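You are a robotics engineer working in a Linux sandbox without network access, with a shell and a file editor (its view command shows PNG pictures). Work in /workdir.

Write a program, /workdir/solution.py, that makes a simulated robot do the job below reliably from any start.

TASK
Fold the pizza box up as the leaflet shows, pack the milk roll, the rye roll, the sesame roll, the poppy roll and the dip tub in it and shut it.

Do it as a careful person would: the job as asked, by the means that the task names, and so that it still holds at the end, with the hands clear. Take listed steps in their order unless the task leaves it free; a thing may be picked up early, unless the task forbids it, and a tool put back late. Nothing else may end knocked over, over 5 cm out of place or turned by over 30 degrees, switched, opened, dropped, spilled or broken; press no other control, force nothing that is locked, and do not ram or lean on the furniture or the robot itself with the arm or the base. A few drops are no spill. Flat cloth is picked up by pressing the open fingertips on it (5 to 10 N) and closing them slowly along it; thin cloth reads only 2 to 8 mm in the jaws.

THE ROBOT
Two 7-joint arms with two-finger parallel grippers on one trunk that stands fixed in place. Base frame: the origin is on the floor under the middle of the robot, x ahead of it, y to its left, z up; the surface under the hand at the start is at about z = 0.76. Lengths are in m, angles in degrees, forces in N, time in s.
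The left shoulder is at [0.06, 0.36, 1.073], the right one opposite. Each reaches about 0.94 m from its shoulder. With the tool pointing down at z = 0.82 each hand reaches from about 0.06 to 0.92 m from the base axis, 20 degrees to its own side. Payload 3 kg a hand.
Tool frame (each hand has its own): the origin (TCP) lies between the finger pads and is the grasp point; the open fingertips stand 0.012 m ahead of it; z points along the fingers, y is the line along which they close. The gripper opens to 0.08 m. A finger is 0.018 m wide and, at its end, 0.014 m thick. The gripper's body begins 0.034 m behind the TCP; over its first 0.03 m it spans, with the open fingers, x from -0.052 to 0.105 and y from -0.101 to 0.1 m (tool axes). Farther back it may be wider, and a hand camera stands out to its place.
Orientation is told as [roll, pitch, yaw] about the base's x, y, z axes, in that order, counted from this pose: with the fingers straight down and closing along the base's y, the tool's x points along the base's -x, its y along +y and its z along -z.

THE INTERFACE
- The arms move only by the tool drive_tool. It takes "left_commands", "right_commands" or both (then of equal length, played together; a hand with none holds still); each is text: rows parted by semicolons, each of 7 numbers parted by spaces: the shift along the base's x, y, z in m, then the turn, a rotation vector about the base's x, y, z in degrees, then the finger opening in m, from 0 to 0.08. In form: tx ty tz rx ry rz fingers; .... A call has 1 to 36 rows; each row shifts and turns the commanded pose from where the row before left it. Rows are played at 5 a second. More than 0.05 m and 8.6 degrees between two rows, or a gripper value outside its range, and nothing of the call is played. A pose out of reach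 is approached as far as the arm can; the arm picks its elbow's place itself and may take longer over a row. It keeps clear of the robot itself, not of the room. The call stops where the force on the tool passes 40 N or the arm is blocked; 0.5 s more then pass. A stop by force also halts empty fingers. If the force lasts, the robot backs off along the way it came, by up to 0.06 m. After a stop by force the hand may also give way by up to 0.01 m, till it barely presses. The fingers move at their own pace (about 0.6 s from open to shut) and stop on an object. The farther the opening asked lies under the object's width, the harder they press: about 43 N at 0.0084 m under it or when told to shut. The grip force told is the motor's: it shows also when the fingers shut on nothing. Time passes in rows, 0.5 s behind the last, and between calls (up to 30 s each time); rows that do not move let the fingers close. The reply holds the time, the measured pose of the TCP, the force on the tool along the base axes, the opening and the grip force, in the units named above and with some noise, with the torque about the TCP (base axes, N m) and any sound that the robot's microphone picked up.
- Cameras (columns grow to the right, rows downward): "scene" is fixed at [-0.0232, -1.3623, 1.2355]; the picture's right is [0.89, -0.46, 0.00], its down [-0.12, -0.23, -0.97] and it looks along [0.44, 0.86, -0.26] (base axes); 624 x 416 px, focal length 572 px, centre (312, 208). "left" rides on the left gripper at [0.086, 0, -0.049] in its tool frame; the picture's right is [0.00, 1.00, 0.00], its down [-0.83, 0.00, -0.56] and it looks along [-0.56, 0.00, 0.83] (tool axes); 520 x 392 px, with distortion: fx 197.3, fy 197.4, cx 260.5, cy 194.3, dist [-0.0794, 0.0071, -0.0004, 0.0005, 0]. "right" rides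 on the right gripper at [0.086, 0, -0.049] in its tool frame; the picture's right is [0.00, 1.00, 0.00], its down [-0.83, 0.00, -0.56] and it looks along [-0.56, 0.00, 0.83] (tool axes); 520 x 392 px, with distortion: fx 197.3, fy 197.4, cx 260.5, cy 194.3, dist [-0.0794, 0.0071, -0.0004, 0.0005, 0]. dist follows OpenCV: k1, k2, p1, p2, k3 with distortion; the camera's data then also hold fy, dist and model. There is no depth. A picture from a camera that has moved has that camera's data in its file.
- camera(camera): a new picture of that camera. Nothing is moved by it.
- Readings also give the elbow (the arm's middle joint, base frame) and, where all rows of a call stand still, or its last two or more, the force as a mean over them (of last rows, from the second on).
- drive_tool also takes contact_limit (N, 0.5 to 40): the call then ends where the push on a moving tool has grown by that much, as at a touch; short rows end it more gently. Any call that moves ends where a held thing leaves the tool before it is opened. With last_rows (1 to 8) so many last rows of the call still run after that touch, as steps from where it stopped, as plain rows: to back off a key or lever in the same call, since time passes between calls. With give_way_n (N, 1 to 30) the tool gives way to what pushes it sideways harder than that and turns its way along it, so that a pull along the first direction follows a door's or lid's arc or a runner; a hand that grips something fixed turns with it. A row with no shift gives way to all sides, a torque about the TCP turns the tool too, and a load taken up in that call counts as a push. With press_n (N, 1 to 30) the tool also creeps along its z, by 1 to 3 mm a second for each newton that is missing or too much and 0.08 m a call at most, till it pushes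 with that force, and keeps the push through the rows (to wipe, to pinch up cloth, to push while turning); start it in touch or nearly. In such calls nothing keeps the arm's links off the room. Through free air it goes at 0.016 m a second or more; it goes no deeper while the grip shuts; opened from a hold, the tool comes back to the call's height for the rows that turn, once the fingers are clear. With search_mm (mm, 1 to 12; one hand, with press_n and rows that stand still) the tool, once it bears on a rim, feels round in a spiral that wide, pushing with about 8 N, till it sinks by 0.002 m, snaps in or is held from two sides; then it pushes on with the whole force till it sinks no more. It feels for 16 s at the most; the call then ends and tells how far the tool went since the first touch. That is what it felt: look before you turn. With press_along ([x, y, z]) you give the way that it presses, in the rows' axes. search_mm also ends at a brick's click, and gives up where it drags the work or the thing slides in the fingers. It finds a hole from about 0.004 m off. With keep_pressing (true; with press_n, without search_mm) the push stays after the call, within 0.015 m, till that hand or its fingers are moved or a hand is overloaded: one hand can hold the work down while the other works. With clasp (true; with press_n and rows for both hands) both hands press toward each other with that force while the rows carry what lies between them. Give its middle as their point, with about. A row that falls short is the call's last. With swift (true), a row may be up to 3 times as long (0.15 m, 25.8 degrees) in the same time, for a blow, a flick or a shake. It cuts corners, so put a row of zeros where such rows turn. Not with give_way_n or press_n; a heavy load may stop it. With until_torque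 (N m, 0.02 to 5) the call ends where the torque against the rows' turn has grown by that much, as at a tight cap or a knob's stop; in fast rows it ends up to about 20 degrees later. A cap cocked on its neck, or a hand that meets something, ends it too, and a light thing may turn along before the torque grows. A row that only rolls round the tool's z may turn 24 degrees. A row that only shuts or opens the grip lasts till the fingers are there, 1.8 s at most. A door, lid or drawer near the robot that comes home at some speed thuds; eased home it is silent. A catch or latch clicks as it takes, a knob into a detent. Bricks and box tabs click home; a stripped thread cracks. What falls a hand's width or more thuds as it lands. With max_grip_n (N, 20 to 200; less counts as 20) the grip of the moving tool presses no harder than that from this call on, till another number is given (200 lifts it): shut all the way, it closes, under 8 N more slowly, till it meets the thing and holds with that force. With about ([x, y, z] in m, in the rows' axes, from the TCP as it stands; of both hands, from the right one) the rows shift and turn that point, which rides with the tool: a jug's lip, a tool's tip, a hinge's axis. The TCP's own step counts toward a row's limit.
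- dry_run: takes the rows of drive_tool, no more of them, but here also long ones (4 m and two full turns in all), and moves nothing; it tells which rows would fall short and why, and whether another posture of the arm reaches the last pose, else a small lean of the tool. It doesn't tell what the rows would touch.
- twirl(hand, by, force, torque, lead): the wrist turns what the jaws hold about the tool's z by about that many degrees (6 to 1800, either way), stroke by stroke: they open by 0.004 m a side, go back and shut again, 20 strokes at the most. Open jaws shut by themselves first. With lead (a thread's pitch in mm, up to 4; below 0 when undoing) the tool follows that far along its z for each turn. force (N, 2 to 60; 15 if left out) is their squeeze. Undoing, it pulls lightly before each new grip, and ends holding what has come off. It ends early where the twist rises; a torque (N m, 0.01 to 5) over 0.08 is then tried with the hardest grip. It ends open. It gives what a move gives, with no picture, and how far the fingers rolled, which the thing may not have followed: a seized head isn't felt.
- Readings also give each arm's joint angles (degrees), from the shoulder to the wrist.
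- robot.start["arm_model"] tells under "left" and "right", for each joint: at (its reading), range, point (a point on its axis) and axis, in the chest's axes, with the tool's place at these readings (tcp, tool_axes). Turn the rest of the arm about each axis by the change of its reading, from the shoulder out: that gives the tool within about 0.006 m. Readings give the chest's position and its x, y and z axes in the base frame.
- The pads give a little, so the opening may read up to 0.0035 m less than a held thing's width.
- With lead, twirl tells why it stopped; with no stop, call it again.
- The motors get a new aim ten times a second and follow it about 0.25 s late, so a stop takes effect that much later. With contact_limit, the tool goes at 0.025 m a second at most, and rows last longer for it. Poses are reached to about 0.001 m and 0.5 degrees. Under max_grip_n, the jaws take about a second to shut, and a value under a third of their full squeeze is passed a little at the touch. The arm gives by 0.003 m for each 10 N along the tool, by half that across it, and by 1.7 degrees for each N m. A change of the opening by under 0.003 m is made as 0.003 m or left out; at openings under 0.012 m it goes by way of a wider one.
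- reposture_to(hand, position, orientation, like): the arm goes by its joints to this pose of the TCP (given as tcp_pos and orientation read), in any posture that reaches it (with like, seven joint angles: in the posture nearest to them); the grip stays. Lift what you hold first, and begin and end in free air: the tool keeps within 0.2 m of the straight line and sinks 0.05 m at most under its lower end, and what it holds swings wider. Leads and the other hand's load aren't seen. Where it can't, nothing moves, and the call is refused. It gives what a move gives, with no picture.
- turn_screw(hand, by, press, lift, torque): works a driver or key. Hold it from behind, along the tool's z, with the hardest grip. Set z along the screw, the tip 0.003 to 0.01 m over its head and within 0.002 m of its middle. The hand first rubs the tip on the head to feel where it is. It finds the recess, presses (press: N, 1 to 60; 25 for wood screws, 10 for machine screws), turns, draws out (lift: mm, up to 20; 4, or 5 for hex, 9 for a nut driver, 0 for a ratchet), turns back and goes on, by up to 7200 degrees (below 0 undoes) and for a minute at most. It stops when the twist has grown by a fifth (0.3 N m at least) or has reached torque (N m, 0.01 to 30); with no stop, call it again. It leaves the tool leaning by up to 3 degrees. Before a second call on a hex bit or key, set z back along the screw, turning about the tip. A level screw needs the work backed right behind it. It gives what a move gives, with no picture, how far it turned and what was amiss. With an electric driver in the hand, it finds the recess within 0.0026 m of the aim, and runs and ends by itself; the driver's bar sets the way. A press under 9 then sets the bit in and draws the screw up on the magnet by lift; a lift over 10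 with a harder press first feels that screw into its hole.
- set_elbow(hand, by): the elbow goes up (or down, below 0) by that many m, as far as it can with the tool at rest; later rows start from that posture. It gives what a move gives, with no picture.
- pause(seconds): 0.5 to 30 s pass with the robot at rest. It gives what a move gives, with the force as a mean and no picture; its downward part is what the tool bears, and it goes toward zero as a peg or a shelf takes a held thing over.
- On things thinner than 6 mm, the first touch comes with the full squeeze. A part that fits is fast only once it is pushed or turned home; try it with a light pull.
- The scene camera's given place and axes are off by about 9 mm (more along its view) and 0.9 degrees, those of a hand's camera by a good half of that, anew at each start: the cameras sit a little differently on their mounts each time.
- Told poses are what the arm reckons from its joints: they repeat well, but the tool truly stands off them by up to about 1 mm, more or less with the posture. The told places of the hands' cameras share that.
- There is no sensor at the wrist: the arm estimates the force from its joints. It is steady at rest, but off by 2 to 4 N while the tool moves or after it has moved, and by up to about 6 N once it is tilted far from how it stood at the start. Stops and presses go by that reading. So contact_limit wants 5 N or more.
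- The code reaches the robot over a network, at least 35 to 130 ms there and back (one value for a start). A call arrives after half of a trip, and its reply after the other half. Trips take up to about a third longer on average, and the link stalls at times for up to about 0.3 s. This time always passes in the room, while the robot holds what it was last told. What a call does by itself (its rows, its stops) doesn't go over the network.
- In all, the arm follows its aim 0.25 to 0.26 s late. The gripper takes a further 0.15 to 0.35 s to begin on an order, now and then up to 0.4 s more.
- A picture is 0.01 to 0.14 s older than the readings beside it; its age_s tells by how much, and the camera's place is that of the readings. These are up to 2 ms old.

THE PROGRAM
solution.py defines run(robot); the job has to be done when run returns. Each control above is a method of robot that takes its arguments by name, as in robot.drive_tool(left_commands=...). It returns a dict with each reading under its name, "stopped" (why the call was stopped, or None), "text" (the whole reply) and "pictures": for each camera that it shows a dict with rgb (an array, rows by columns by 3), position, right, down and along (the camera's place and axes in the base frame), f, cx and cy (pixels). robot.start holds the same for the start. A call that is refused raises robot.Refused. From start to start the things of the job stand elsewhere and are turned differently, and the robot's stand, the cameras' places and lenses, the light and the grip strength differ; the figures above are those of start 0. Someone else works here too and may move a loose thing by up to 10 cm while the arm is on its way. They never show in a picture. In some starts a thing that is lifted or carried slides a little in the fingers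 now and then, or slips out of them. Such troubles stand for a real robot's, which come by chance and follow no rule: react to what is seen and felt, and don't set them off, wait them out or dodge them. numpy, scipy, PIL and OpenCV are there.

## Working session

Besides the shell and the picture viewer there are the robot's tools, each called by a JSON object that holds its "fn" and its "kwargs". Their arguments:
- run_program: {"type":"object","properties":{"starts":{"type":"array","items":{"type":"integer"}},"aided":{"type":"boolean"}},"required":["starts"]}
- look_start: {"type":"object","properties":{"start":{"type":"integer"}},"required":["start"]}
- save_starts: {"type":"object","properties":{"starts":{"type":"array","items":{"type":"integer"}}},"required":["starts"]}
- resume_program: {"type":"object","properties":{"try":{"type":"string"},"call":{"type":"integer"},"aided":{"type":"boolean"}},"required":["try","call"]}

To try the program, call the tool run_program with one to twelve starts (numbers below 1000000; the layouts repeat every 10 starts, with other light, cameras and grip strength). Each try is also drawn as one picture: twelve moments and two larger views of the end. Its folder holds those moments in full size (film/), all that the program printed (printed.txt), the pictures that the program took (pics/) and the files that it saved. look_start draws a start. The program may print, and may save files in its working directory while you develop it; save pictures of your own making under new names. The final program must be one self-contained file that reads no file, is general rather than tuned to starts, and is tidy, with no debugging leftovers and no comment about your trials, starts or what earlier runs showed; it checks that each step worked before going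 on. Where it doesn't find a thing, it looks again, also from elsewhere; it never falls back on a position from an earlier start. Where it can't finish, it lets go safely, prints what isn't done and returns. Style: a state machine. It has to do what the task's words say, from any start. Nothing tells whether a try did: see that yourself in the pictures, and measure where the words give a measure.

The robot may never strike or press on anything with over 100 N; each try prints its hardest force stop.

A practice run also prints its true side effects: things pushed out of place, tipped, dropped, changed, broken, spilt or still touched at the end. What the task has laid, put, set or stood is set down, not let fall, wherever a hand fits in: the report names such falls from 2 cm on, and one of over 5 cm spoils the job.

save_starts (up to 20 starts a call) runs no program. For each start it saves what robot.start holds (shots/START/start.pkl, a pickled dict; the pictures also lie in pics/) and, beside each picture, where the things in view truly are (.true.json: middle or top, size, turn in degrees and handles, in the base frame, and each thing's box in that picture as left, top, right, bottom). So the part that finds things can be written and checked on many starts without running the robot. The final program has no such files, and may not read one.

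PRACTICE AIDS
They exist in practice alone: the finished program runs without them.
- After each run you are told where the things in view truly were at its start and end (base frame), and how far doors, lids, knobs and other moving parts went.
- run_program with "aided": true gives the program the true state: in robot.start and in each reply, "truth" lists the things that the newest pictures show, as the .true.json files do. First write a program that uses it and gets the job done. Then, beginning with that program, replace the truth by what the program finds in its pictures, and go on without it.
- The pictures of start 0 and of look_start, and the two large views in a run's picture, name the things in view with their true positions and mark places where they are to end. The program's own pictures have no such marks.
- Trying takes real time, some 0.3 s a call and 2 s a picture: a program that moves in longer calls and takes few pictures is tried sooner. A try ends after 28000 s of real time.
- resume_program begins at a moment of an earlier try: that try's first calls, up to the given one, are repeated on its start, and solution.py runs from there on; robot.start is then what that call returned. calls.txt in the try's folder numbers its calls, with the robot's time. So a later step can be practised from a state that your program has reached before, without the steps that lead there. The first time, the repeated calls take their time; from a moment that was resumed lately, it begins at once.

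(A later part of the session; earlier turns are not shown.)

```bash
cd /workdir && cat fin/e_job.py
```

```text
# ---------------------------------------------------------------- the job

SIDE_OF = {LEFT: NEAR, RIGHT: FAR}

# The flat blank: its centre of gravity and radius of gyration, and how far its middle stays from the table's edge.
GRAVITY_Y, GYRATION, ON_TABLE = -0.075, 0.17, 0.047
# How far from its shoulder the right hand can push the blank.
PUSH_REACH = 0.82
# Where along a wing it is worked on, and two finger openings.
WING_AT, ASTRIDE, JAWS = 0.14, 0.05, 0.068
# The openings tried on a good: the steps are fine, for the jaws may overshoot and dent a roll that is already squeezed.
GRIPS = np.arange(0.0505, 0.042, -0.0016)
# How high the fingertips stand over what a good lies on: below a roll's widest part.
GRIP_HEIGHT = 0.0075
# How far the table is free beyond its edge: the leaflet stands behind the goods.
GOODS_DEPTH = 0.332
# The squeeze (N) from which the fingers count as holding a good.
FELT = 0.65
# The angles at which the back wall and a wing rest after a first creasing, and that of the lid while its flap is pushed in.
LID_REST, WING_REST, AJAR = 23.5, 44, 68
# The goods' places in the box (x, y, the hand's yaw): a pinwheel that leaves room for the fingers, the wings and the flap.
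SPOTS = dict(zip(GOODS, ((-0.054, -0.031, 0), (0.028, -0.057, 90), (0.054, 0.027, 0), (-0.029, 0.052, 90), (0, -0.002, -20))))

# Arm postures (joint angles).
ELBOWS_OUT = {LEFT: (-19, 33, 66, 121, -40, 51, -20), RIGHT: (-107, 45, 98, 149, -57, 56, -55)}
UNDER_RIM = (50, 10, -10, 145, -85, 35, -90)
LEANING_OUT = (-35, 55, 45, 95, -45, 85, 35)
AT_FLAT_WING = (22, 5, 20, 145, 120, 47, -65)
AT_WING = {LEFT: (20, -10, 20, 145, 60, 47, -40), RIGHT: (-20, 15, -20, 148, 60, 98, -32)}

# After trouble a state is tried again, or else the state named here; each at most so often.
AFTER_TROUBLE = {'start_far_side': 'place_blank', 'lock_tabs': 'inner_wall', 'flap': 'turn_back', 'wings': 'turn_back',
                 'square_wings': 'turn_back', 'grasp': 'find_good', 'tuck_flap': 'raise_lid', 'press_lid': 'raise_lid'}
MOST_TRIES = {'place_blank': 12, 'lock_tabs': 6, 'turn_back': 8, 'find_good': 8, 'grasp': 12, 'stow': 6, 'tuck_flap': 6}


class Job:
    """The state machine: each state does one step, checks it and returns the next state."""

    def __init__(self, robot):
        self.robot, self.arms = robot, Arms(robot)
        self.mounts = {hand: np.zeros(6) for hand in HANDS}
        self.box, self.bends, self.creases = None, {}, []
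        self.edge, self.goods_y = 0.0, None
        self.goods, self.good, self.in_hand, self.packed = {}, None, False, []
        self.locked = self.folded = False

    def work(self, state):
        tries, troubled = Counter(), False
        while state:
            name = state.__name__
            tries[name, self.good] += 1
            if tries[name, self.good] > MOST_TRIES.get(name, 4):
                return self.give_up()
            try:
                if troubled:
                    self.recover()
                state, troubled = state(), False
            except (Failed, self.robot.Refused) as trouble:
                print(f'{name}: {trouble}')
                state, troubled = getattr(self, AFTER_TROUBLE.get(name, name)), True

    def recover(self):
        """Frees both hands and looks how things stand."""
        self.arms.withdraw(keep=[LEFT] if self.in_hand else [])
        if self.edge:
            self.look(*([RIGHT] if self.in_hand or not self.mounts[LEFT].any() else HANDS))

    def give_up(self):
        try:
            if self.in_hand:
                self.set_down(self.goods[self.good])
            self.arms.withdraw()
        except (Failed, self.robot.Refused) as trouble:
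            print(f'letting go: {trouble}')
        undone = [] if self.folded else ['folding the box']
        undone += [f'packing the {name}' for name in GOODS if name not in self.packed]
        print('Not done:', ', '.join(undone + ['shutting the box']))

    # ------------------------------------------------------------ looking

    def view(self, hand):
        picture = self.robot.camera(camera=hand)['pictures'][hand]
        return View(hand, picture, robot_spheres(self.arms.reply), self.mounts[hand], self.edge)

    def view_from(self, hand, pose):
        self.arms.go(hand, pose, pose)
        return self.view(hand)

    def calibrate(self, hand, views):
        """Fits a camera's mount to the flat blank."""
        self.box = fit_box(views, self.box, self.bends, calibrate=[hand])[0]
        if not agrees(views, self.box, self.bends, 0.65):
            self.mounts[hand][:] = 0
            raise Failed('the views of the blank do not agree')

    def locate(self, views):
        """Measures the box's place and the creases in work; searches farther if it is not where it was left."""
        box, bends = measure_box(views, self.box, self.bends, self.creases)
        if not agrees(views, box, bends, 0.7):
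            found = fit_box(views, search_box(views, self.box, self.bends, 0.12, 24), self.bends)[0]
            box, bends = measure_box(views, found, self.bends, self.creases)
            if not agrees(views, box, bends, 0.6):
                raise Failed('the box does not look as it should')
        self.box, self.bends = box, bends

    def look(self, *hands):
        """These hands rise on both sides of the box and look at it."""
        focus, height = (-0.1, 0.2) if self.locked else (-0.01, 0.15)
        arms, (x, y, _) = self.arms, self.box.world((0, focus, 0))
        posts = {hand: BASE.pose((x, y - 0.15 * side, height), 90 * side, width=0.08) for hand, side in SIDE_OF.items()}
        for hand in hands:
            arms.release(hand)
        with suppress(OutOfReach):
            arms.move([{hand: arms.above(hand, height - 0.02) for hand in hands}, {hand: posts[hand] for hand in hands}])
        for hand in hands:
            with suppress(self.robot.Refused):
                arms.repose(hand, posts[hand], ELBOWS_OUT[hand])
        views = [self.view(hand) for hand in hands]
        self.locate(views)
        return views

    def bend(self, name):
        return self.bends.get(name, 0.0)

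    def expect(self, name, least, most=180):
        if not least <= self.bend(name) <= most:
            raise Failed(f'{name} stands at {self.bend(name):.0f} degrees')

    # ------------------------------------------------------------ the flat blank

    def survey(self):
        """Finds the blank and the table's edge, and calibrates the right camera on the blank."""
        arms = self.arms
        arms.go(LEFT, BASE.pose((0.46, 0.2, 0.34), 0, width=0.08))
        for y in (-0.22, -0.42, 0.0):
            views = [self.view_from(RIGHT, BASE.pose((0.5, y, 0.3), 0, width=0.08))]
            self.mounts[RIGHT][:] = 0
            self.box = fit_box(views, search_box(views, Frame(0.6, y, 0), {}, 0.3, 90), {}, calibrate=[RIGHT])[0]
            if agreement(views, self.box, {})[0] > 130:
                break
        else:
            raise Failed('the blank is not seen')
        for yaw, x, y in ((0, 0, -0.22), (0, 0, 0.04), (90, -0.03, -0.15), (180, -0.03, -0.22), (180, -0.03, 0.04)):
            views.append(self.view_from(RIGHT, self.box.pose((x, y, 0.18), yaw - self.box.angle, width=0.08)))
            if yaw == 90:
                arms.repose(RIGHT, arms.aim[RIGHT], ELBOWS_OUT[RIGHT])
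        self.calibrate(RIGHT, views)
        self.edge = find_table_edge(views, self.box)
        return self.survey_goods if self.edge else self.survey_table

    def survey_table(self):
        """Looks for the table's edge once more, from higher up and nearer to it."""
        posts = [BASE.pose((self.box.x - 0.08, self.box.y + y, 0.26), 180, width=0.08) for y in (0.0, -0.15)]
        self.edge = find_table_edge([self.view_from(RIGHT, post) for post in posts], self.box)
        if not self.edge:
            raise Failed("the table's edge is not seen")
        return self.survey_goods

    def survey_goods(self):
        """Finds out how near the goods lie, for the box has to stay clear of them."""
        for y, height in ((0.33, 0.25), (0.25, 0.2), (0.42, 0.2)):
            self.sight(BASE.pose((self.edge + 0.16, self.box.y + y, height), 0, width=0.08), 0.3)
            if len(self.goods) == len(GOODS):
                break
        if len(self.goods) < len(GOODS) - 1:
            raise Failed('the rolls and the tub are not seen')
        self.goods_y = min(good.y for good in self.goods.values())
        self.arms.go(LEFT, BASE.pose((0.46, 0.2, 0.34), 0, width=0.08))
        return self.place_blank

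    def place_blank(self):
        """Pushes the blank by its edges: till a corner is in reach, then square, then part way over the table's edge."""
        arms, box = self.arms, self.box
        way = box.x - self.edge - ON_TABLE
        if self.bend(('side', FAR)) >= 15:
            return self.near_side
        if way < 0.004 and abs(box.angle) < 2.5:
            return self.start_far_side

        def squaring(side):
            """The corner on this side whose push squares the blank, and the places that it goes through."""
            x, y = (0.143, 0.115) if side * box.angle < 0 else (0.133, -0.265)
            pivot = (0, GRAVITY_Y - GYRATION ** 2 / (y - GRAVITY_Y), 0)
            return side, (x, y), 0.0, [box.turned(angle, pivot) for angle in np.linspace(0, -box.angle, 8)]

        def sliding(goal):
            return FAR, (HALF_X + WALL, GRAVITY_Y), 0.08, [box, goal]

        side, (x, y), width, places = squaring(FAR)
        too_far = np.linalg.norm(box.world((x, y, 0))[:2] - SHOULDERS[RIGHT]) - PUSH_REACH
        if abs(box.angle) < 2 + 30 * way:
            side, (x, y), width, places = sliding(Frame(box.x - way, box.y - way * sin(box.angle / 2), 0))
        elif places[-1].x < self.edge + 0.6 * ON_TABLE:
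            side, (x, y), width, places = squaring(NEAR)
        elif too_far > 0:
            side, (x, y), width, places = sliding(Frame(*box.world((-1.2 * too_far - 0.01, 0, 0))[:2], box.angle))

        def at(place, gap=0.0, height=0.001):
            return place.pose((side * (x + gap), y, height), 180 if width else 160, lean_x=-22 if side == FAR else 4,
                              width=width, on=side * vec(-0.009, 0.0 if width else 0.014, 0))

        arms.over(RIGHT, at(box, 0.012, 0.012))
        arms.go(RIGHT, at(box, 0.012), step=0.003)
        arms.go(RIGHT, *[at(place) for place in places], at(places[-1], 0.008, 0.005), step=0.006)
        self.box = places[-1]
        arms.go(RIGHT, at(self.box, 0.008, 0.05))
        self.locate([self.view_from(RIGHT, self.box.pose((0.05, GRAVITY_Y, 0.18), 180, width=0.08))])
        return self.place_blank

    def start_far_side(self):
        """Pins the far side and tilts the rest of the blank up, so that the far side stands off the table."""
        arms, name = self.arms, ('side', FAR)
        if not self.mounts[LEFT].any():
            views = self.look(RIGHT)
            views += [self.view_from(LEFT, self.box.pose((x, y, 0.18), yaw, width=0.08))
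                      for yaw, x, y in ((0, 0.02, 0.1), (-90, 0, 0.1), (-180, 0.03, 0.1))]
            self.calibrate(LEFT, views)
        box, self.creases = self.box, [name, 'back wall']

        def under(angle, gap=0.0):
            along, down = vec(-cos(angle), 0, sin(angle)), vec(-sin(angle), 0, -cos(angle))
            rim = vec(HALF_X - gap, 0.075, CARD / 2) + (2 * HALF_X + WALL) * along + CARD / 2 * down
            lean = np.interp(angle, (0, 30), (35, 25))
            return box.pose(rim, -180 - lean / 4, lean_x=-lean, lean_y=15, on=(0.009, 0, -0.017))

        arms.over(LEFT, box.pose((-0.18, 0.08, 0.04), -180))
        arms.go(LEFT, under(0, 0.025))
        arms.hold(RIGHT, box.pose((HALF_X + 0.028, -0.035, CARD), 180, lean_x=8))
        arms.go(LEFT, under(0, 0.004), step=0.01)
        arms.go(LEFT, *[under(angle) for angle in (*np.linspace(0, 62, 16), *np.linspace(62, 30, 6))])
        arms.release(RIGHT)
        arms.go(RIGHT, arms.aim[RIGHT].moved(box.way(0.02, 0, 0.05)))
        arms.go(LEFT, *[under(angle) for angle in np.linspace(30, 0, 12)], under(0, 0.025),
                box.pose((-0.18, 0.08, 0.04), -180))
        self.box, self.bends[name] = Frame(*box.world((0.024, 0, 0))[:2], box.angle - 2.5), 24
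        self.look(*HANDS)
        self.expect(name, 15)
        return self.near_side

    # ------------------------------------------------------------ sides and ears

    def fold_side(self, side):
        """Pushes a side far over, so that it springs back to upright."""
        arms, box, name = self.arms, self.box, ('side', side)
        hand, start = LEFT if side == NEAR else RIGHT, min(self.bend(name), 80)

        def at(angle):
            panel = fold({name: angle})[name]
            lean = np.interp(angle, (90, 140), (-35, -25)) if side == NEAR else 20
            if side == FAR and angle < 90:
                tips = np.maximum(panel.at(WALL, 0.06) - vec(0, 0, 0.013), (-1, -1, 0.005))
                return against(box, panel, tips, 180, lean, way=(1, 0, 0))
            return against(box, panel, panel.at(np.interp(angle, (90, 140), (0.04, 0.047)), 0.06), side * 180, lean)

        arms.over(hand, box.pose((side * 0.18, -side * 0.07, 0.06), side * 180))
        arms.go(hand, at(start).moved(box.way(side * 0.02, 0, 0.005)))
        arms.go(hand, at(start).moved(box.way(side * 0.01, 0, 0)), step=0.01)
        arms.go(hand, *[at(angle) for angle in np.linspace(start, 146, 26)])
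        arms.press(hand, 29, box.way(-side * sin(20), 0, -cos(20)), limit=0.03)
        arms.go(hand, *[at(angle) for angle in np.linspace(146, 68, 10)])
        self.bends.update({name: 88, ('ear', side, FRONT): -28, ('ear', side, BACK): -28})

    def near_side(self):
        self.creases = SIDES + ['back wall']
        self.arms.hold(RIGHT, self.box.pose((0.005, -0.1, CARD), 180))
        self.fold_side(NEAR)
        self.arms.over(LEFT, self.box.pose((-0.1, 0.17, 0.13), -180))
        self.look(*HANDS)
        self.expect(('side', NEAR), 80)
        return self.far_side

    def far_side(self):
        self.arms.hold(LEFT, self.box.pose((-0.005, 0.1, CARD), 0))
        self.fold_side(FAR)
        self.creases, self.bends['back wall'] = SIDES, 0.0
        self.look(RIGHT)
        self.expect(('side', FAR), 80)
        return self.back_ears

    def shift_blank(self, x):
        """Slides the blank by its far side to this x, and as near to the left arm as the goods allow."""
        arms, goal = self.arms, Frame(x, min(-0.15, self.goods_y - 0.27), 0)
        if np.linalg.norm(goal.origin - self.box.origin) < 0.005 and abs(self.box.angle) < 1.5:
            return
        self.stand_aside(LEFT)
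        grips = [place.pose((HALF_X, -0.03, 0.022), 90) for place in (self.box, goal)]
        arms.over(RIGHT, grips[0].opened(0.03))
        arms.wait(RIGHT, 0.0)
        arms.go(RIGHT, grips[0].raised(0.0005), grips[1].raised(0.0005), grips[1], step=0.015, swing=2)
        arms.wait(RIGHT, 0.03)
        self.box = goal
        self.look(*HANDS)

    def fold_ear(self, side, end):
        """Squeezes an ear onto its side like pliers, so that it springs back to square.

        The fingers begin low and rise, which lifts the ear over the edge of the flat panel beside it."""
        arms, box, hand = self.arms, self.box, LEFT if end == FRONT else RIGHT
        corner = vec(side * (HALF_X + 0.035 * cos(self.bends['side', side])), end * 0.093, 0)

        def at(angle, gap=0.0):
            reach, half = np.interp(angle, (0, 120), (0.038, 0.045)), angle / 2
            depth, height = reach * sin(half) - CARD / 2 * cos(half) - 0.009 - gap, np.interp(angle, (-8, 24), (0.013, 0.023))
            return box.pose(corner - vec(side * depth * cos(half), end * depth * sin(half), -height),
                            -end * (90 + side * (90 - half)), width=min(0.08, 2 * reach * cos(half) + CARD * sin(half)))

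        start = np.clip(self.bends['ear', side, end] - 4, -30, 70)
        arms.over(hand, at(start, 0.016).opened(0.08))
        arms.go(hand, at(start, 0.008), *[at(angle) for angle in np.linspace(start, 160, 26)], *[at(160)] * 3)
        arms.wait(hand, 0.08)
        arms.go(hand, *[at(angle, 0.004).opened(0.08) for angle in np.linspace(160, 75, 8)])
        self.bends['ear', side, end] = 87

    def fold_ears(self, end):
        names = [name for name in EARS if name[2] == end and self.bends[name] < 73]
        self.creases = SIDES + names
        for name in names:
            self.fold_ear(*name[1:])
        self.look(LEFT if end == FRONT else RIGHT)
        for name in names:
            self.expect(name, 73)
        self.creases = SIDES

    def back_ears(self):
        """The lid is pressed flat first, or an ear would catch on its edge."""
        self.shift_blank(max(self.box.x, 0.53))
        if self.bend(('side', NEAR)) < 78:
            return self.near_side
        self.arms.hold(LEFT, self.box.pose((-0.005, 0.1, CARD), 0))
        self.arms.hold(RIGHT, self.box.pose((0, -0.18, CARD), 90))
        self.fold_ears(BACK)
        return self.front_ears

    def front_ears(self):
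        self.shift_blank(self.edge + ON_TABLE)
        self.arms.hold(RIGHT, self.box.pose((0, -0.16, CARD), 90))
        self.fold_ears(FRONT)
        return self.square_sides

    def square_sides(self):
        """Nudges both sides upright, so that the ears lie where the inner wall will close over them."""
        arms, box = self.arms, self.box
        if RIGHT not in arms.holds:
            arms.hold(RIGHT, box.pose((0, -0.16, CARD), 90))
        for side in (NEAR, FAR):
            outside, inside, clear = (box.pose((side * (HALF_X + CARD / 2 + 0.009 + gap), 0.06, 0.04), -180)
                                      for gap in (0.016, -0.003, 0.006))
            arms.over(LEFT, outside)
            arms.go(LEFT, inside, clear, step=0.004)
            self.bends['side', side] = 90
        self.look(*HANDS)
        for name in SIDES:
            self.expect(name, 84, 96)
        return self.front_wall

    # ------------------------------------------------------------ the front wall

    def front_wall(self):
        """Lifts the front wall by the overhanging edge of the inner wall."""
        self.creases = ['front wall']
        if self.bend('front wall') >= 20:
            return self.inner_wall
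        self.shift_blank(self.edge + ON_TABLE)
        arms, box = self.arms, self.box

        def at(angle, gap=0.0):
            panel = fold({'front wall': angle, 'wall top': 0.06 * angle, 'inner wall': 0.05 * angle})['inner wall']
            return against(box, panel, panel.at(0.02, -0.075), -180, lean_x=-38, gap=gap)

        outside = at(0, 0.005).moved(box.way(-0.025, 0, 0))
        arms.repose(LEFT, outside.raised(0.16), UNDER_RIM)
        arms.go(LEFT, outside)
        arms.hold(RIGHT, box.pose((0, -0.122, CARD), 180))
        arms.go(LEFT, at(0, 0.003), step=0.01)
        arms.go(LEFT, *[at(angle) for angle in (*np.linspace(0, 90, 20), *np.linspace(90, 28, 10))])
        arms.go(LEFT, at(28).moved(box.way(-0.04, 0, 0)))
        arms.go(LEFT, arms.above(LEFT, 0.19))
        self.bends['front wall'] = 36
        arms.repose(LEFT, box.pose((0, 0.2, 0.18), -90), ELBOWS_OUT[LEFT])
        arms.wait(LEFT, 0.08)
        self.locate([self.view(LEFT)])
        self.expect('front wall', 20)
        return self.inner_wall

    def inner_wall(self):
        """Raises the front wall, rolls its top over the ears and pinches the inner wall down.

        If the top is curled from an earlier attempt, the fingers take another way, so as not to catch it edge on."""
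        arms, box, width, start = self.arms, self.box, 0.04, self.bends['front wall']
        curled, sprung = self.bend('wall top') + self.bend('inner wall'), start < 75
        self.creases = ['front wall', 'wall top', 'inner wall']
        if sprung:
            arms.clicks = 0
        if RIGHT not in arms.holds:
            arms.hold(RIGHT, box.pose((0, -0.122, CARD), 180))

        def inner(wall, curl):
            return fold({'front wall': wall, 'wall top': 0.52 * curl, 'inner wall': 0.48 * curl})['inner wall']

        def behind(wall, curl, gap=0.0):
            panel, lean = inner(wall, curl), np.interp(wall + curl, (60, 120), (22, 0))
            corner = panel.at(0.0525) - vec(0, 0, np.interp(wall, (30, 90), (0.02, 0.009)))
            tips = corner - BASE.pose(corner, -180, lean_y=lean).axes[:, 1] * (width / 2 + 0.014)
            return against(box, panel, tips, -180, lean_y=lean, gap=gap, width=width, fingers=(1,), way=(0, 1, 0))

        def upon(wall, curl, u, back):
            return box.pose(inner(wall, curl).at(u, 0, -CARD / 2), -180, width=width, on=(0, width / 2 + back, 0))

        def round_curl(wall, lean, opening, gap=0.0):
            """One finger under the front wall, the other over the curled inner wall."""
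            tip = fold({'front wall': wall})['front wall'].at(0.04, 0, -CARD / 2) + vec(0, gap, 0)
            return box.pose(tip, -180, lean_y=lean, width=opening, on=(0, -opening / 2, 0))

        def jaws(opening, height, y=None):
            return box.pose((0, y or 0.099 - opening / 2, height), -180, width=opening)

        if sprung and curled < 15:
            arms.over(LEFT, behind(start, 0, 0.015), 0.16)
            arms.go(LEFT, *[behind(wall, 0.12 * (wall - start)) for wall in np.linspace(start, 90, 14)])
            arms.go(LEFT, behind(90, 14), behind(90, 22), *[upon(90, curl, 0.044, 0.014) for curl in np.linspace(30, 60, 6)],
                    *[upon(wall, curl, 0.044, 0.014) for wall, curl in np.linspace((90, 60), (88, 90), 6)],
                    *[upon(88, curl, 0.03, 0) for curl in np.linspace(90, 112, 5)])
        elif sprung and curled < 75:
            legs = [*np.linspace((start, curled), (68, 104), 16), *np.linspace((68, 104), (88, 104), 10)]
            arms.over(LEFT, upon(start, curled, 0.036, 0.036), 0.16)
            arms.go(LEFT, *[upon(*leg, 0.036, 0.014) for leg in legs])
        else:
            arms.over(LEFT, round_curl(start, 40, 0.08, 0.015), 0.16)
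            arms.go(LEFT, *[round_curl(wall, 40, 0.08) for wall in np.linspace(start, 86, 12)], *[round_curl(86, 40, 0.055)] * 4,
                    *[round_curl(86, *leg) for leg in np.linspace((40, 0.055), (0, width), 11)])
        arms.go(LEFT, upon(88, 112, 0.03, 0).raised(-0.022), *[jaws(0.033, 0.0285)] * 2, jaws(0.033, 0.016), step=0.003)
        # The pinch jolts the box, so the pinning hand eases off first.
        arms.go(RIGHT, arms.aim[RIGHT].raised(0.004))
        arms.go(LEFT, *[jaws(0.026, 0.016)] * 2, *[jaws(0.02, 0.016)] * 2,
                *[jaws(0, 0.016, y) for y in (0.09, 0.092, 0.093, 0.093)])
        return self.lock_tabs

    def lock_tabs(self):
        """Rocks the pinched wall and presses its top with the palm, till the tabs click into their slots."""
        arms, box = self.arms, self.box

        def rocked(lean, width=0.0):
            return box.pose((0, 0.093, 0.036), -180, lean_y=lean, width=width, on=(0, 0, -0.02))

        arms.wait(LEFT, 0.0)
        if not 0.005 < arms.read(LEFT, 'gripper_width') < 0.028:
            raise Failed('the fingers do not hold the doubled wall')
        if not arms.clicks:
            arms.go(LEFT, rocked(10), rocked(10), swing=3)
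        for lean in (5, 2, 0, -3, -6):
            if not arms.clicks:
                arms.go(LEFT, rocked(lean), swing=0.7)
        arms.go(LEFT, *[rocked(0, 0.016)] * 3)
        arms.go(LEFT, rocked(0, 0.016).raised(-0.005), step=0.003)
        arms.press(LEFT, 20, limit=0.01)
        arms.go(LEFT, rocked(0, 0.016))
        if not arms.clicks:
            return self.lock_tabs
        self.bends.update({'front wall': 90, 'wall top': 88, 'inner wall': 92})
        self.creases = []
        if not agrees(self.look(*HANDS), self.box, self.bends, 0.3, ['front wall', 'wall top']):
            self.creases = ['front wall', 'wall top', 'inner wall']
            raise Failed('the front wall has sprung open')
        self.locked = True
        return self.back_wall
```

```bash
cd /workdir && cat fin/f_lid.py fin/g_pack.py fin/h_shut.py
```

```text
    # ------------------------------------------------------------ the lid's creases

    def stand_aside(self, hand):
        side = SIDE_OF[hand]
        self.arms.over(hand, BASE.pose((0.5, self.box.y - 0.38 * side, 0.26), 90 * side, width=0.08), 0.2)

    def grip_side(self, hand):
        """Pinches a side: the left hand the near one, the right hand the far one, leaning clear of the lid."""
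        arms = self.arms
        if hand in arms.grips:
            return
        if hand == RIGHT:
            grip = self.box.pose((HALF_X, 0.045, 0.031), 90, lean_y=25, width=0.03)
        else:
            grip = self.box.pose((-HALF_X, 0.045, 0.022), -90, width=0.03)
        self.stand_aside(LEFT if hand == RIGHT else RIGHT)
        arms.repose(hand, grip.raised(0.13), LEANING_OUT if hand == RIGHT else None)
        arms.go(hand, grip)
        arms.pinch(hand)

    def carry(self, hand, goal):
        """Slides the box by the pinched side. It turns while it is farthest from the robot."""
        arms, box, grip = self.arms, self.box, self.arms.aim[hand]

        def at(share):
            way = box.toward(goal, min(1, 1.5 * share) if goal.x > box.x else max(0, 1.5 * share - 0.5))
            return grip.carried(box, Frame(way.x, way.y, box.toward(goal, share).angle))

        rows = 3 + int(max(abs(goal.angle - box.angle) / 4, np.linalg.norm(goal.origin - box.origin) / 0.012))
        arms.go(hand, *[at(share).raised(0.0005) for share in np.linspace(0, 1, rows)], at(1))
        self.box = goal

    def lid_place(self, x, angle=-90):
        return Frame(x, min(-0.15, self.goods_y - 0.19), angle)

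    def wing_grip(self, side, back, angle, width=0.0, out=0.0):
        panels = fold({'back wall': back, ('wing', side): angle})
        wing = panels['wing', side]
        return pinch(self.box, wing.at(0.033, side * WING_AT), wing.u, panels['lid'].u, width, out)

    def back_wall(self):
        """Turns the lid toward the robot, out over the table's edge, and lifts it by a wing till the back wall stands."""
        arms = self.arms
        self.grip_side(RIGHT)
        self.carry(RIGHT, self.lid_place(min(self.edge + 0.24, 0.65)))
        self.look(LEFT)
        self.creases, start = ['back wall'], self.bend('back wall')

        def at(back, *grip):
            return self.wing_grip(NEAR, back, *grip)

        arms.repose(LEFT, at(start, 25, 0.045, 0.04).raised(0.17), AT_FLAT_WING)
        arms.go(LEFT, at(start, 25, 0.045, 0.04).raised(-0.008))
        arms.go(LEFT, at(start, 25, 0.045).raised(-0.008), step=0.01)
        arms.pinch(LEFT, at(start, 25))
        arms.go(LEFT, *[at(back, 18) for back in np.linspace(start, 92, 20)])
        arms.check_grip(LEFT)
        arms.go(LEFT, *[at(back, 8) for back in np.linspace(92, LID_REST, 10)])
        arms.let_go(LEFT, 0.04, 0.07)
        self.bends['back wall'] = LID_REST
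        return self.flap

    def flap(self):
        """Creases the lid's flap, but only so far that its spring will hold the lid shut."""
        arms, back, start = self.arms, self.bend('back wall'), self.bend('flap')
        box = self.lid_place(0.67, -105)

        def at(angle, width=0.0, out=0.0):
            flap = fold({'back wall': back, 'flap': angle})['flap']
            return pinch(box, flap.at(0.036, 0.064), cos(65) * flap.u + sin(65) * flap.v,
                         sin(65) * flap.u - cos(65) * flap.v, width, out)

        if RIGHT not in arms.grips:
            self.grip_side(RIGHT)
            arms.repose(LEFT, at(start, 0.07, 0.11).raised(0.1), AT_FLAT_WING)
        arms.go(LEFT, at(start, 0.07, 0.11))
        self.carry(RIGHT, box)
        arms.go(LEFT, at(start, 0.07), step=0.02)
        arms.pinch(LEFT)
        arms.go(LEFT, *[at(angle) for angle in np.linspace(start, 100, 15)])
        arms.check_grip(LEFT)
        arms.go(LEFT, *[at(angle) for angle in np.linspace(100, 50, 8)])
        arms.let_go(LEFT, 0.03, 0.11)
        self.bends['flap'] = 50
        return self.wings

    def lid_between_hands(self):
        """Lays the box so that both hands can get at the wings."""
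        arms = self.arms
        self.grip_side(RIGHT)
        self.carry(RIGHT, self.lid_place(max(0.6, self.edge + 0.115)))
        arms.let_go(RIGHT, 0.03, 0.1)
        arms.go(RIGHT, arms.aim[RIGHT].moved(vec(0, -0.15, 0.08)))

    def wings(self):
        """Pinches both wings and turns them up, one after the other, so that the hands pass each other."""
        arms, back = self.arms, self.bend('back wall')
        starts = {hand: min(self.bend(('wing', side)), 60) for hand, side in SIDE_OF.items()}
        far_off = [RIGHT] if RIGHT in arms.grips else HANDS
        self.lid_between_hands()

        def at(hand, angle, *grip):
            return self.wing_grip(SIDE_OF[hand], back, angle, *grip)

        for hand in far_off:
            arms.repose(hand, at(hand, starts[hand], 0.07, 0.07).raised(0.08), AT_WING[hand])
        arms.move([{hand: at(hand, starts[hand], 0.07, 0.06) for hand in HANDS}])
        arms.move([{hand: at(hand, starts[hand], 0.07) for hand in HANDS}], step=0.02)
        for hand in HANDS:
            arms.pinch(hand)
        for hand in HANDS:
            arms.go(hand, *[at(hand, angle) for angle in np.linspace(starts[hand], 102, 16)])
            arms.check_grip(hand)
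            arms.go(hand, *[at(hand, angle) for angle in np.linspace(102, WING_REST, 9)])
        self.bends.update(dict.fromkeys(WINGS, WING_REST))
        return self.square_wings

    def squeeze_wing(self, hand):
        """Presses a wing flat onto the lid like pliers, so that it springs back to about square."""
        arms, panels, wide = self.arms, fold({'back wall': self.bend('back wall')}), 0.036
        wing = panels['wing', SIDE_OF[hand]]

        def at(slope, out, up, width=wide, on=0.014):
            """The point `on` behind the upper fingertip lies `out` from and `up` over the wing's hinge."""
            back, across = cos(slope) * wing.u + sin(slope) * wing.n, cos(slope) * wing.n - sin(slope) * wing.u
            tips = wing.at(out, SIDE_OF[hand] * WING_AT, up) - across * (width / 2 + on)
            return pinch(self.box, tips, back, panels['lid'].u, width, TIP)

        def edge(angle, gap=0.0):
            return at(70, 0.045 * cos(angle) + CARD / 2 + gap, 0.045 * sin(angle) - np.interp(angle, (50, 90), (0.016, 0.012)))

        def face(angle, slope):
            return at(slope, 0.034 * cos(angle) + CARD / 2, 0.034 * sin(angle))

        def jaws(out, width, middle=0.01):
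            return at(0, out, middle + width / 2, width, 0.0)

        clear = at(70, 0.08, 0.12, on=0.0)
        arms.go(hand, clear)
        arms.repose(hand, clear, AT_WING[hand])
        arms.go(hand, at(70, 0.06, 0.06), edge(WING_REST, 0.012), *[edge(angle) for angle in np.linspace(WING_REST, 90, 7)],
                face(96, 70), *[face(102, slope) for slope in np.linspace(70, 0, 11)])
        arms.go(hand, jaws(-0.011, wide, 0.006), jaws(-0.016, wide), *[jaws(-0.016, 0.024)] * 3,
                *[jaws(out, 0.024) for out in (-0.022, -0.028, -0.034, -0.04)], *[jaws(-0.04, 0.0)] * 4)
        squeezed = arms.read(hand, 'gripper_width')
        arms.go(hand, *[jaws(-0.04, 0.07)] * 3, *[jaws(-0.04, 0.07, 0.026)] * 2, jaws(0.025, 0.07, 0.026),
                at(30, 0.06, 0.07, 0.07, 0.0), step=0.02)
        if not 0.004 < squeezed < 0.012:
            raise Failed('a wing has slipped past the fingers')

    def square_wings(self):
        """Each hand in turn squeezes its wing, while the other holds the lid, and then sets it upright."""
        arms = self.arms

        def at(hand, angle, *grip):
            return self.wing_grip(SIDE_OF[hand], self.bend('back wall'), angle, *grip)

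        def take(hand, angle):
            arms.go(hand, at(hand, angle, 0.07, 0.045), at(hand, angle, 0.07), step=0.02)
            arms.pinch(hand)

        def leave(hand):
            arms.let_go(hand, 0.03, 0.05)
            arms.go(hand, arms.aim[hand].moved(self.box.way(0.08 * SIDE_OF[hand], 0, 0.02)))

        leave(LEFT)
        self.squeeze_wing(LEFT)
        leave(RIGHT)
        take(LEFT, 83)
        self.squeeze_wing(RIGHT)
        arms.go(LEFT, *[at(LEFT, angle) for angle in (87, 92, 92)])
        leave(LEFT)
        take(RIGHT, 92)
        leave(RIGHT)
        self.bends.update(dict.fromkeys(WINGS, 92))
        return self.turn_back

    def turn_back(self):
        """Turns the box's front to the goods, with the lid over the table again, and checks the lid's creases."""
        arms = self.arms
        if self.box.angle < -98:
            self.lid_between_hands()
        self.look(*HANDS)
        self.grip_side(LEFT)
        for room in (0.19, 0.172):
            self.carry(LEFT, Frame(max(self.edge + 0.11, 0.5), min(-0.105, self.goods_y - room), 0))
        arms.let_go(LEFT, 0.03, 0.08)
        self.creases = ['back wall', 'flap'] + WINGS
        self.look(*HANDS)
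        wings = min(self.bend(name) for name in WINGS)
        for state, angle, least in ((self.back_wall, self.bend('back wall'), 12), (self.flap, self.bend('flap'), 25),
                                    (self.wings, wings, 84)):
            if angle < least:
                return state
        self.folded = True
        return self.find_good

    # ------------------------------------------------------------ packing

    def spot(self, name):
        x, y, yaw = SPOTS[name]
        return Good(*self.box.world((x, y, 0))[:2], self.box.angle + yaw, CARD)

    def sight(self, pose, reach):
        """Looks from a pose, notes the goods within a reach of it, and tells whether the next good is among them."""
        view = self.view_from(LEFT, pose)
        low, high = (np.clip(pose.p[:2] + way * reach, (self.edge, -1), (self.edge + GOODS_DEPTH, 1)) for way in (-1, 1))
        found = Sorter(view).goods(low, high, self.box if self.folded else None, self.goods)
        self.goods.update({name: good for name, good in found.items() if name not in self.packed})
        return self.good in found

    def sight_box(self):
        return self.sight(self.box.pose((0, -0.025, 0.125), -90, width=0.08), 0.13)

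    def lies_well(self):
        """Whether the good lies at its spot, clear of where the wings and the flap come down."""
        x, y, _ = self.box.local(self.goods[self.good].origin)
        return np.hypot(*(vec(x, y) - SPOTS[self.good][:2])) < 0.011 and abs(x) < 0.063 and y < 0.06

    def find_good(self):
        """Chooses the next good. If its place is not known, looks for it in the box and over the table."""
        self.good = next((name for name in GOODS if name not in self.packed), None)
        if self.good is None:
            return self.raise_lid
        self.arms.go(LEFT, self.arms.above(LEFT, 0.12))
        posts = [BASE.pose((self.edge + x, self.goods_y + y, 0.2), 0, width=JAWS)
                 for x, y in ((0.14, 0.05), (0.25, 0.0), (0.2, 0.2), (0.1, -0.05), (0.27, -0.15))]
        if self.good in self.goods or self.sight_box() or any(self.sight(post, 0.22) for post in posts):
            return self.grasp
        raise Failed(f'the {self.good} is not seen')

    def grasp_yaw(self):
        """The yaw that meets two flat sides of the good and leaves the hand most room."""
        good = self.goods[self.good]
        others = [other.origin for name, other in self.goods.items() if name != self.good]
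        yaws = np.arange(-180, 46, 15) if self.good == TUB else good.angle % 90 + np.arange(-270, 1, 90)

        def merit(yaw):
            hand = Frame(good.x, good.y, yaw)
            fingers = hand.world([(x, y, 0) for x in (-0.009, 0.009) for y in (-0.052, -0.034, 0.034, 0.052)])
            body = hand.world([(0.055, 0, 0), (-0.11, 0, 0)] + [(x, y, 0) for x in (-0.025, 0.025) for y in (-0.1, 0.1)])
            room = [0.012, self.edge + GOODS_DEPTH - body[:, 0].max()]
            room += [np.linalg.norm(fingers - other, axis=1).min() - 0.029 for other in others]
            walls = np.abs(np.abs(self.box.local(fingers)[:, :2] / (HALF_X, HALF_Y)).max(1) - 1) * HALF_X
            return min(*room, walls.min() - 0.008) - 2e-5 * abs(yaw + 45)

        return max((yaw for yaw in yaws if -200 < yaw < 70), key=merit)

    def grasp(self):
        """Comes down over the good in stages, looking again at each, and shuts the fingers till they feel it."""
        arms, yaw = self.arms, 0.0

        def over(height):
            return BASE.pose((*self.goods[self.good].origin[:2], height), yaw, width=JAWS)

        def lost():
            del self.goods[self.good]
            return self.find_good

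        if not (self.sight_box() if self.goods[self.good].floor == CARD else self.sight(over(0.12), 0.13)):
            return lost()
        if self.lies_well():
            self.packed.append(self.good)
            return self.find_good
        before, yaw = self.goods[self.good], self.grasp_yaw()
        arms.go(LEFT, over(0.075))
        seen = any(self.sight(over(height), 0.13) for height in (0.075 if before.floor == CARD else 0.05, 0.09, 0.12))
        if not seen or np.linalg.norm(self.goods[self.good].origin - before.origin) > 0.006:
            arms.go(LEFT, arms.above(LEFT, 0.075))
            return self.grasp
        arms.go(LEFT, over(arms.aim[LEFT].p[2] - TABLE_Z - TIP), over(self.goods[self.good].floor + GRIP_HEIGHT), step=0.012)
        for width in GRIPS:
            arms.wait(LEFT, width)
            if arms.squeeze(LEFT) > FELT:
                self.in_hand = True
                return self.stow
            arms.wait(LEFT, JAWS)
        raise Failed(f'the fingers do not feel the {self.good}')

    def set_down(self, place):
        """Carries the good just over the walls and sets it down."""
        arms, width = self.arms, self.arms.aim[LEFT].width
        yaw, low = wrap(2 * place.angle, -120) / 2, place.floor + GRIP_HEIGHT + 0.002

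        def at(height, opening=width):
            return BASE.pose((place.x, place.y, height), yaw, width=opening)

        arms.go(LEFT, arms.above(LEFT, 0.08), at(0.08), step=0.025)
        arms.go(LEFT, at(low), step=0.012)
        self.in_hand = False
        arms.go(LEFT, *[at(low, 0.058)] * 3, at(0.075, 0.058), step=0.015)

    def stow(self):
        """Lifts the good and, unless it has stayed behind, sets it down at its spot. The next look tells whether it lies there."""
        arms = self.arms
        arms.go(LEFT, arms.above(LEFT, 0.08), step=0.015)
        if self.sight(arms.aim[LEFT], 0.012) and arms.squeeze(LEFT) < FELT:
            self.in_hand = False
            return self.grasp
        self.set_down(self.spot(self.good))
        self.goods[self.good] = self.spot(self.good)
        return self.grasp

    # ------------------------------------------------------------ shutting

    def at_front(self, y, z, width=0.0, lean=35):
        """The left fingers, slanting down onto a point before the box."""
        return self.box.pose((0, y, z), -90, lean_y=lean, width=width, on=(-0.009, 0, 0))

    def astride(self, angle):
        """The right hand with one finger on the lid and the other behind the back wall."""
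        y = -0.0985 + ASTRIDE * cos(40)
        z = WALL + 0.0006 + (CARD / 2 + (y + HALF_Y) * cos(angle)) / sin(angle)
        return self.box.pose((0, y, z), 0, lean_y=-40, width=ASTRIDE, on=(0, ASTRIDE / 2, 0))

    def raise_lid(self):
        """The right hand pushes the back wall upright and the lid over, while the left one keeps the box from sliding."""
        arms = self.arms
        self.creases = ['back wall', 'lid']
        self.look(*HANDS)
        box, start, sprung = self.box, self.bend('back wall'), self.bend('lid')

        def push(back, angle, u, lean=45, yaw=90):
            lid = fold({'back wall': back, 'lid': angle})['lid']
            tips = lid.at(u) - BASE.pose(lid.origin, yaw, lean_y=-lean).axes[:, 1] * (ASTRIDE / 2 + 0.007)
            return against(box, lid, tips, yaw, lean_y=-lean, width=ASTRIDE)

        if sprung < 25:
            path = [push(back, 0, 0.172) for back in np.linspace(start, 88, 14)] + [push(88, 0, u) for u in np.linspace(0.16, 0.06, 8)]
            legs, end = np.linspace((0, 0.058, 45), (46, 0.058, 40), 12), 50
        else:
            path = [push(back, sprung, 0.012) for back in np.linspace(start, 90, 14)]
            legs, end = np.linspace((sprung, 0.012, 45), (54, 0.056, 30), 12), 63
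        path += [push(90.5, *leg) for leg in legs] + [push(90.5, *legs[-1], yaw) for yaw in np.linspace(90, 0, 13)]
        behind = path[0].moved(box.way(0, -0.06, -0.01))
        arms.repose(RIGHT, box.pose((0, box.local(behind.p)[1], 0.22), 90))
        arms.move([{LEFT: self.at_front(0.13, 0.14, 0.07), RIGHT: behind.moved(box.way(0, -0.01, 0.06))},
                   {LEFT: self.at_front(0.11, 0.048, 0.07), RIGHT: behind}])
        arms.move([{LEFT: self.at_front(0.098, 0.048, 0.07), RIGHT: behind.toward(path[0], 0.8)}], step=0.01)
        arms.go(RIGHT, *path, self.astride(end))
        arms.go(LEFT, self.at_front(0.15, 0.06, 0.07))
        self.bends.update({'back wall': 90, 'lid': end})
        return self.tuck_flap

    def tuck_flap(self):
        """The left fingers' side pushes the flap's edge in; the right hand lowers the lid till the edge slips behind the wall."""
        arms = self.arms
        _, y, z = fold({**self.bends, 'lid': AJAR})['flap'].at(0.0455)
        arms.go(LEFT, self.at_front(0.16, 0.14, lean=0))
        arms.go(RIGHT, self.astride(AJAR), step=0.002)
        arms.go(LEFT, self.at_front(y + 0.02, z - 0.01, lean=0))
        arms.go(LEFT, self.at_front(y + 0.0065, z - 0.014, lean=0), self.at_front(0.0835, 0.0595, lean=0), step=0.005)
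        arms.go(RIGHT, self.astride(88), step=0.001)
        # A short slide along the edge frees it, should it stick to the fingers.
        arms.go(LEFT, arms.aim[LEFT].moved(self.box.way(0.008, 0, 0)), step=0.002)
        arms.go(LEFT, self.at_front(0.096, 0.062, lean=0), self.at_front(0.096, 0.1, lean=0), step=0.01)
        self.bends.update({'lid': 86, 'flap': 40})
        view = self.view_from(LEFT, self.box.pose((0, 0.03, 0.14), -90))
        before_wall = self.box.world([(x, 0.116, 0.06) for x in np.linspace(-0.05, 0.05, 11)])
        flap_is_outside = np.median(tints(view.sample(view.rgb, view.project(before_wall)[None]))[..., 0]) > 0.3
        return self.tuck_flap if flap_is_outside else self.press_lid

    def press_lid(self):
        """Presses the lid down flush, takes both hands away and looks whether it stays shut."""
        arms = self.arms

        def on_top(height):
            return self.box.pose((0, 0.06, height), -90, lean_y=10)

        arms.go(LEFT, on_top(0.115))
        arms.go(LEFT, on_top(0.056), on_top(0.056), step=0.005)
        arms.go(LEFT, on_top(0.1), step=0.01)
        arms.go(RIGHT, arms.aim[RIGHT].moved(self.box.way(0, -0.03, 0.04)))
        self.bends.update({'back wall': 88, 'lid': 92, 'flap': 88})
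        self.look(*HANDS)
        if self.bend('back wall') + self.bend('lid') < 174:
            self.bends['flap'] = 35
            raise Failed('the lid stands open')
        return None


def run(robot):
    job = Job(robot)
    job.work(job.survey)
```

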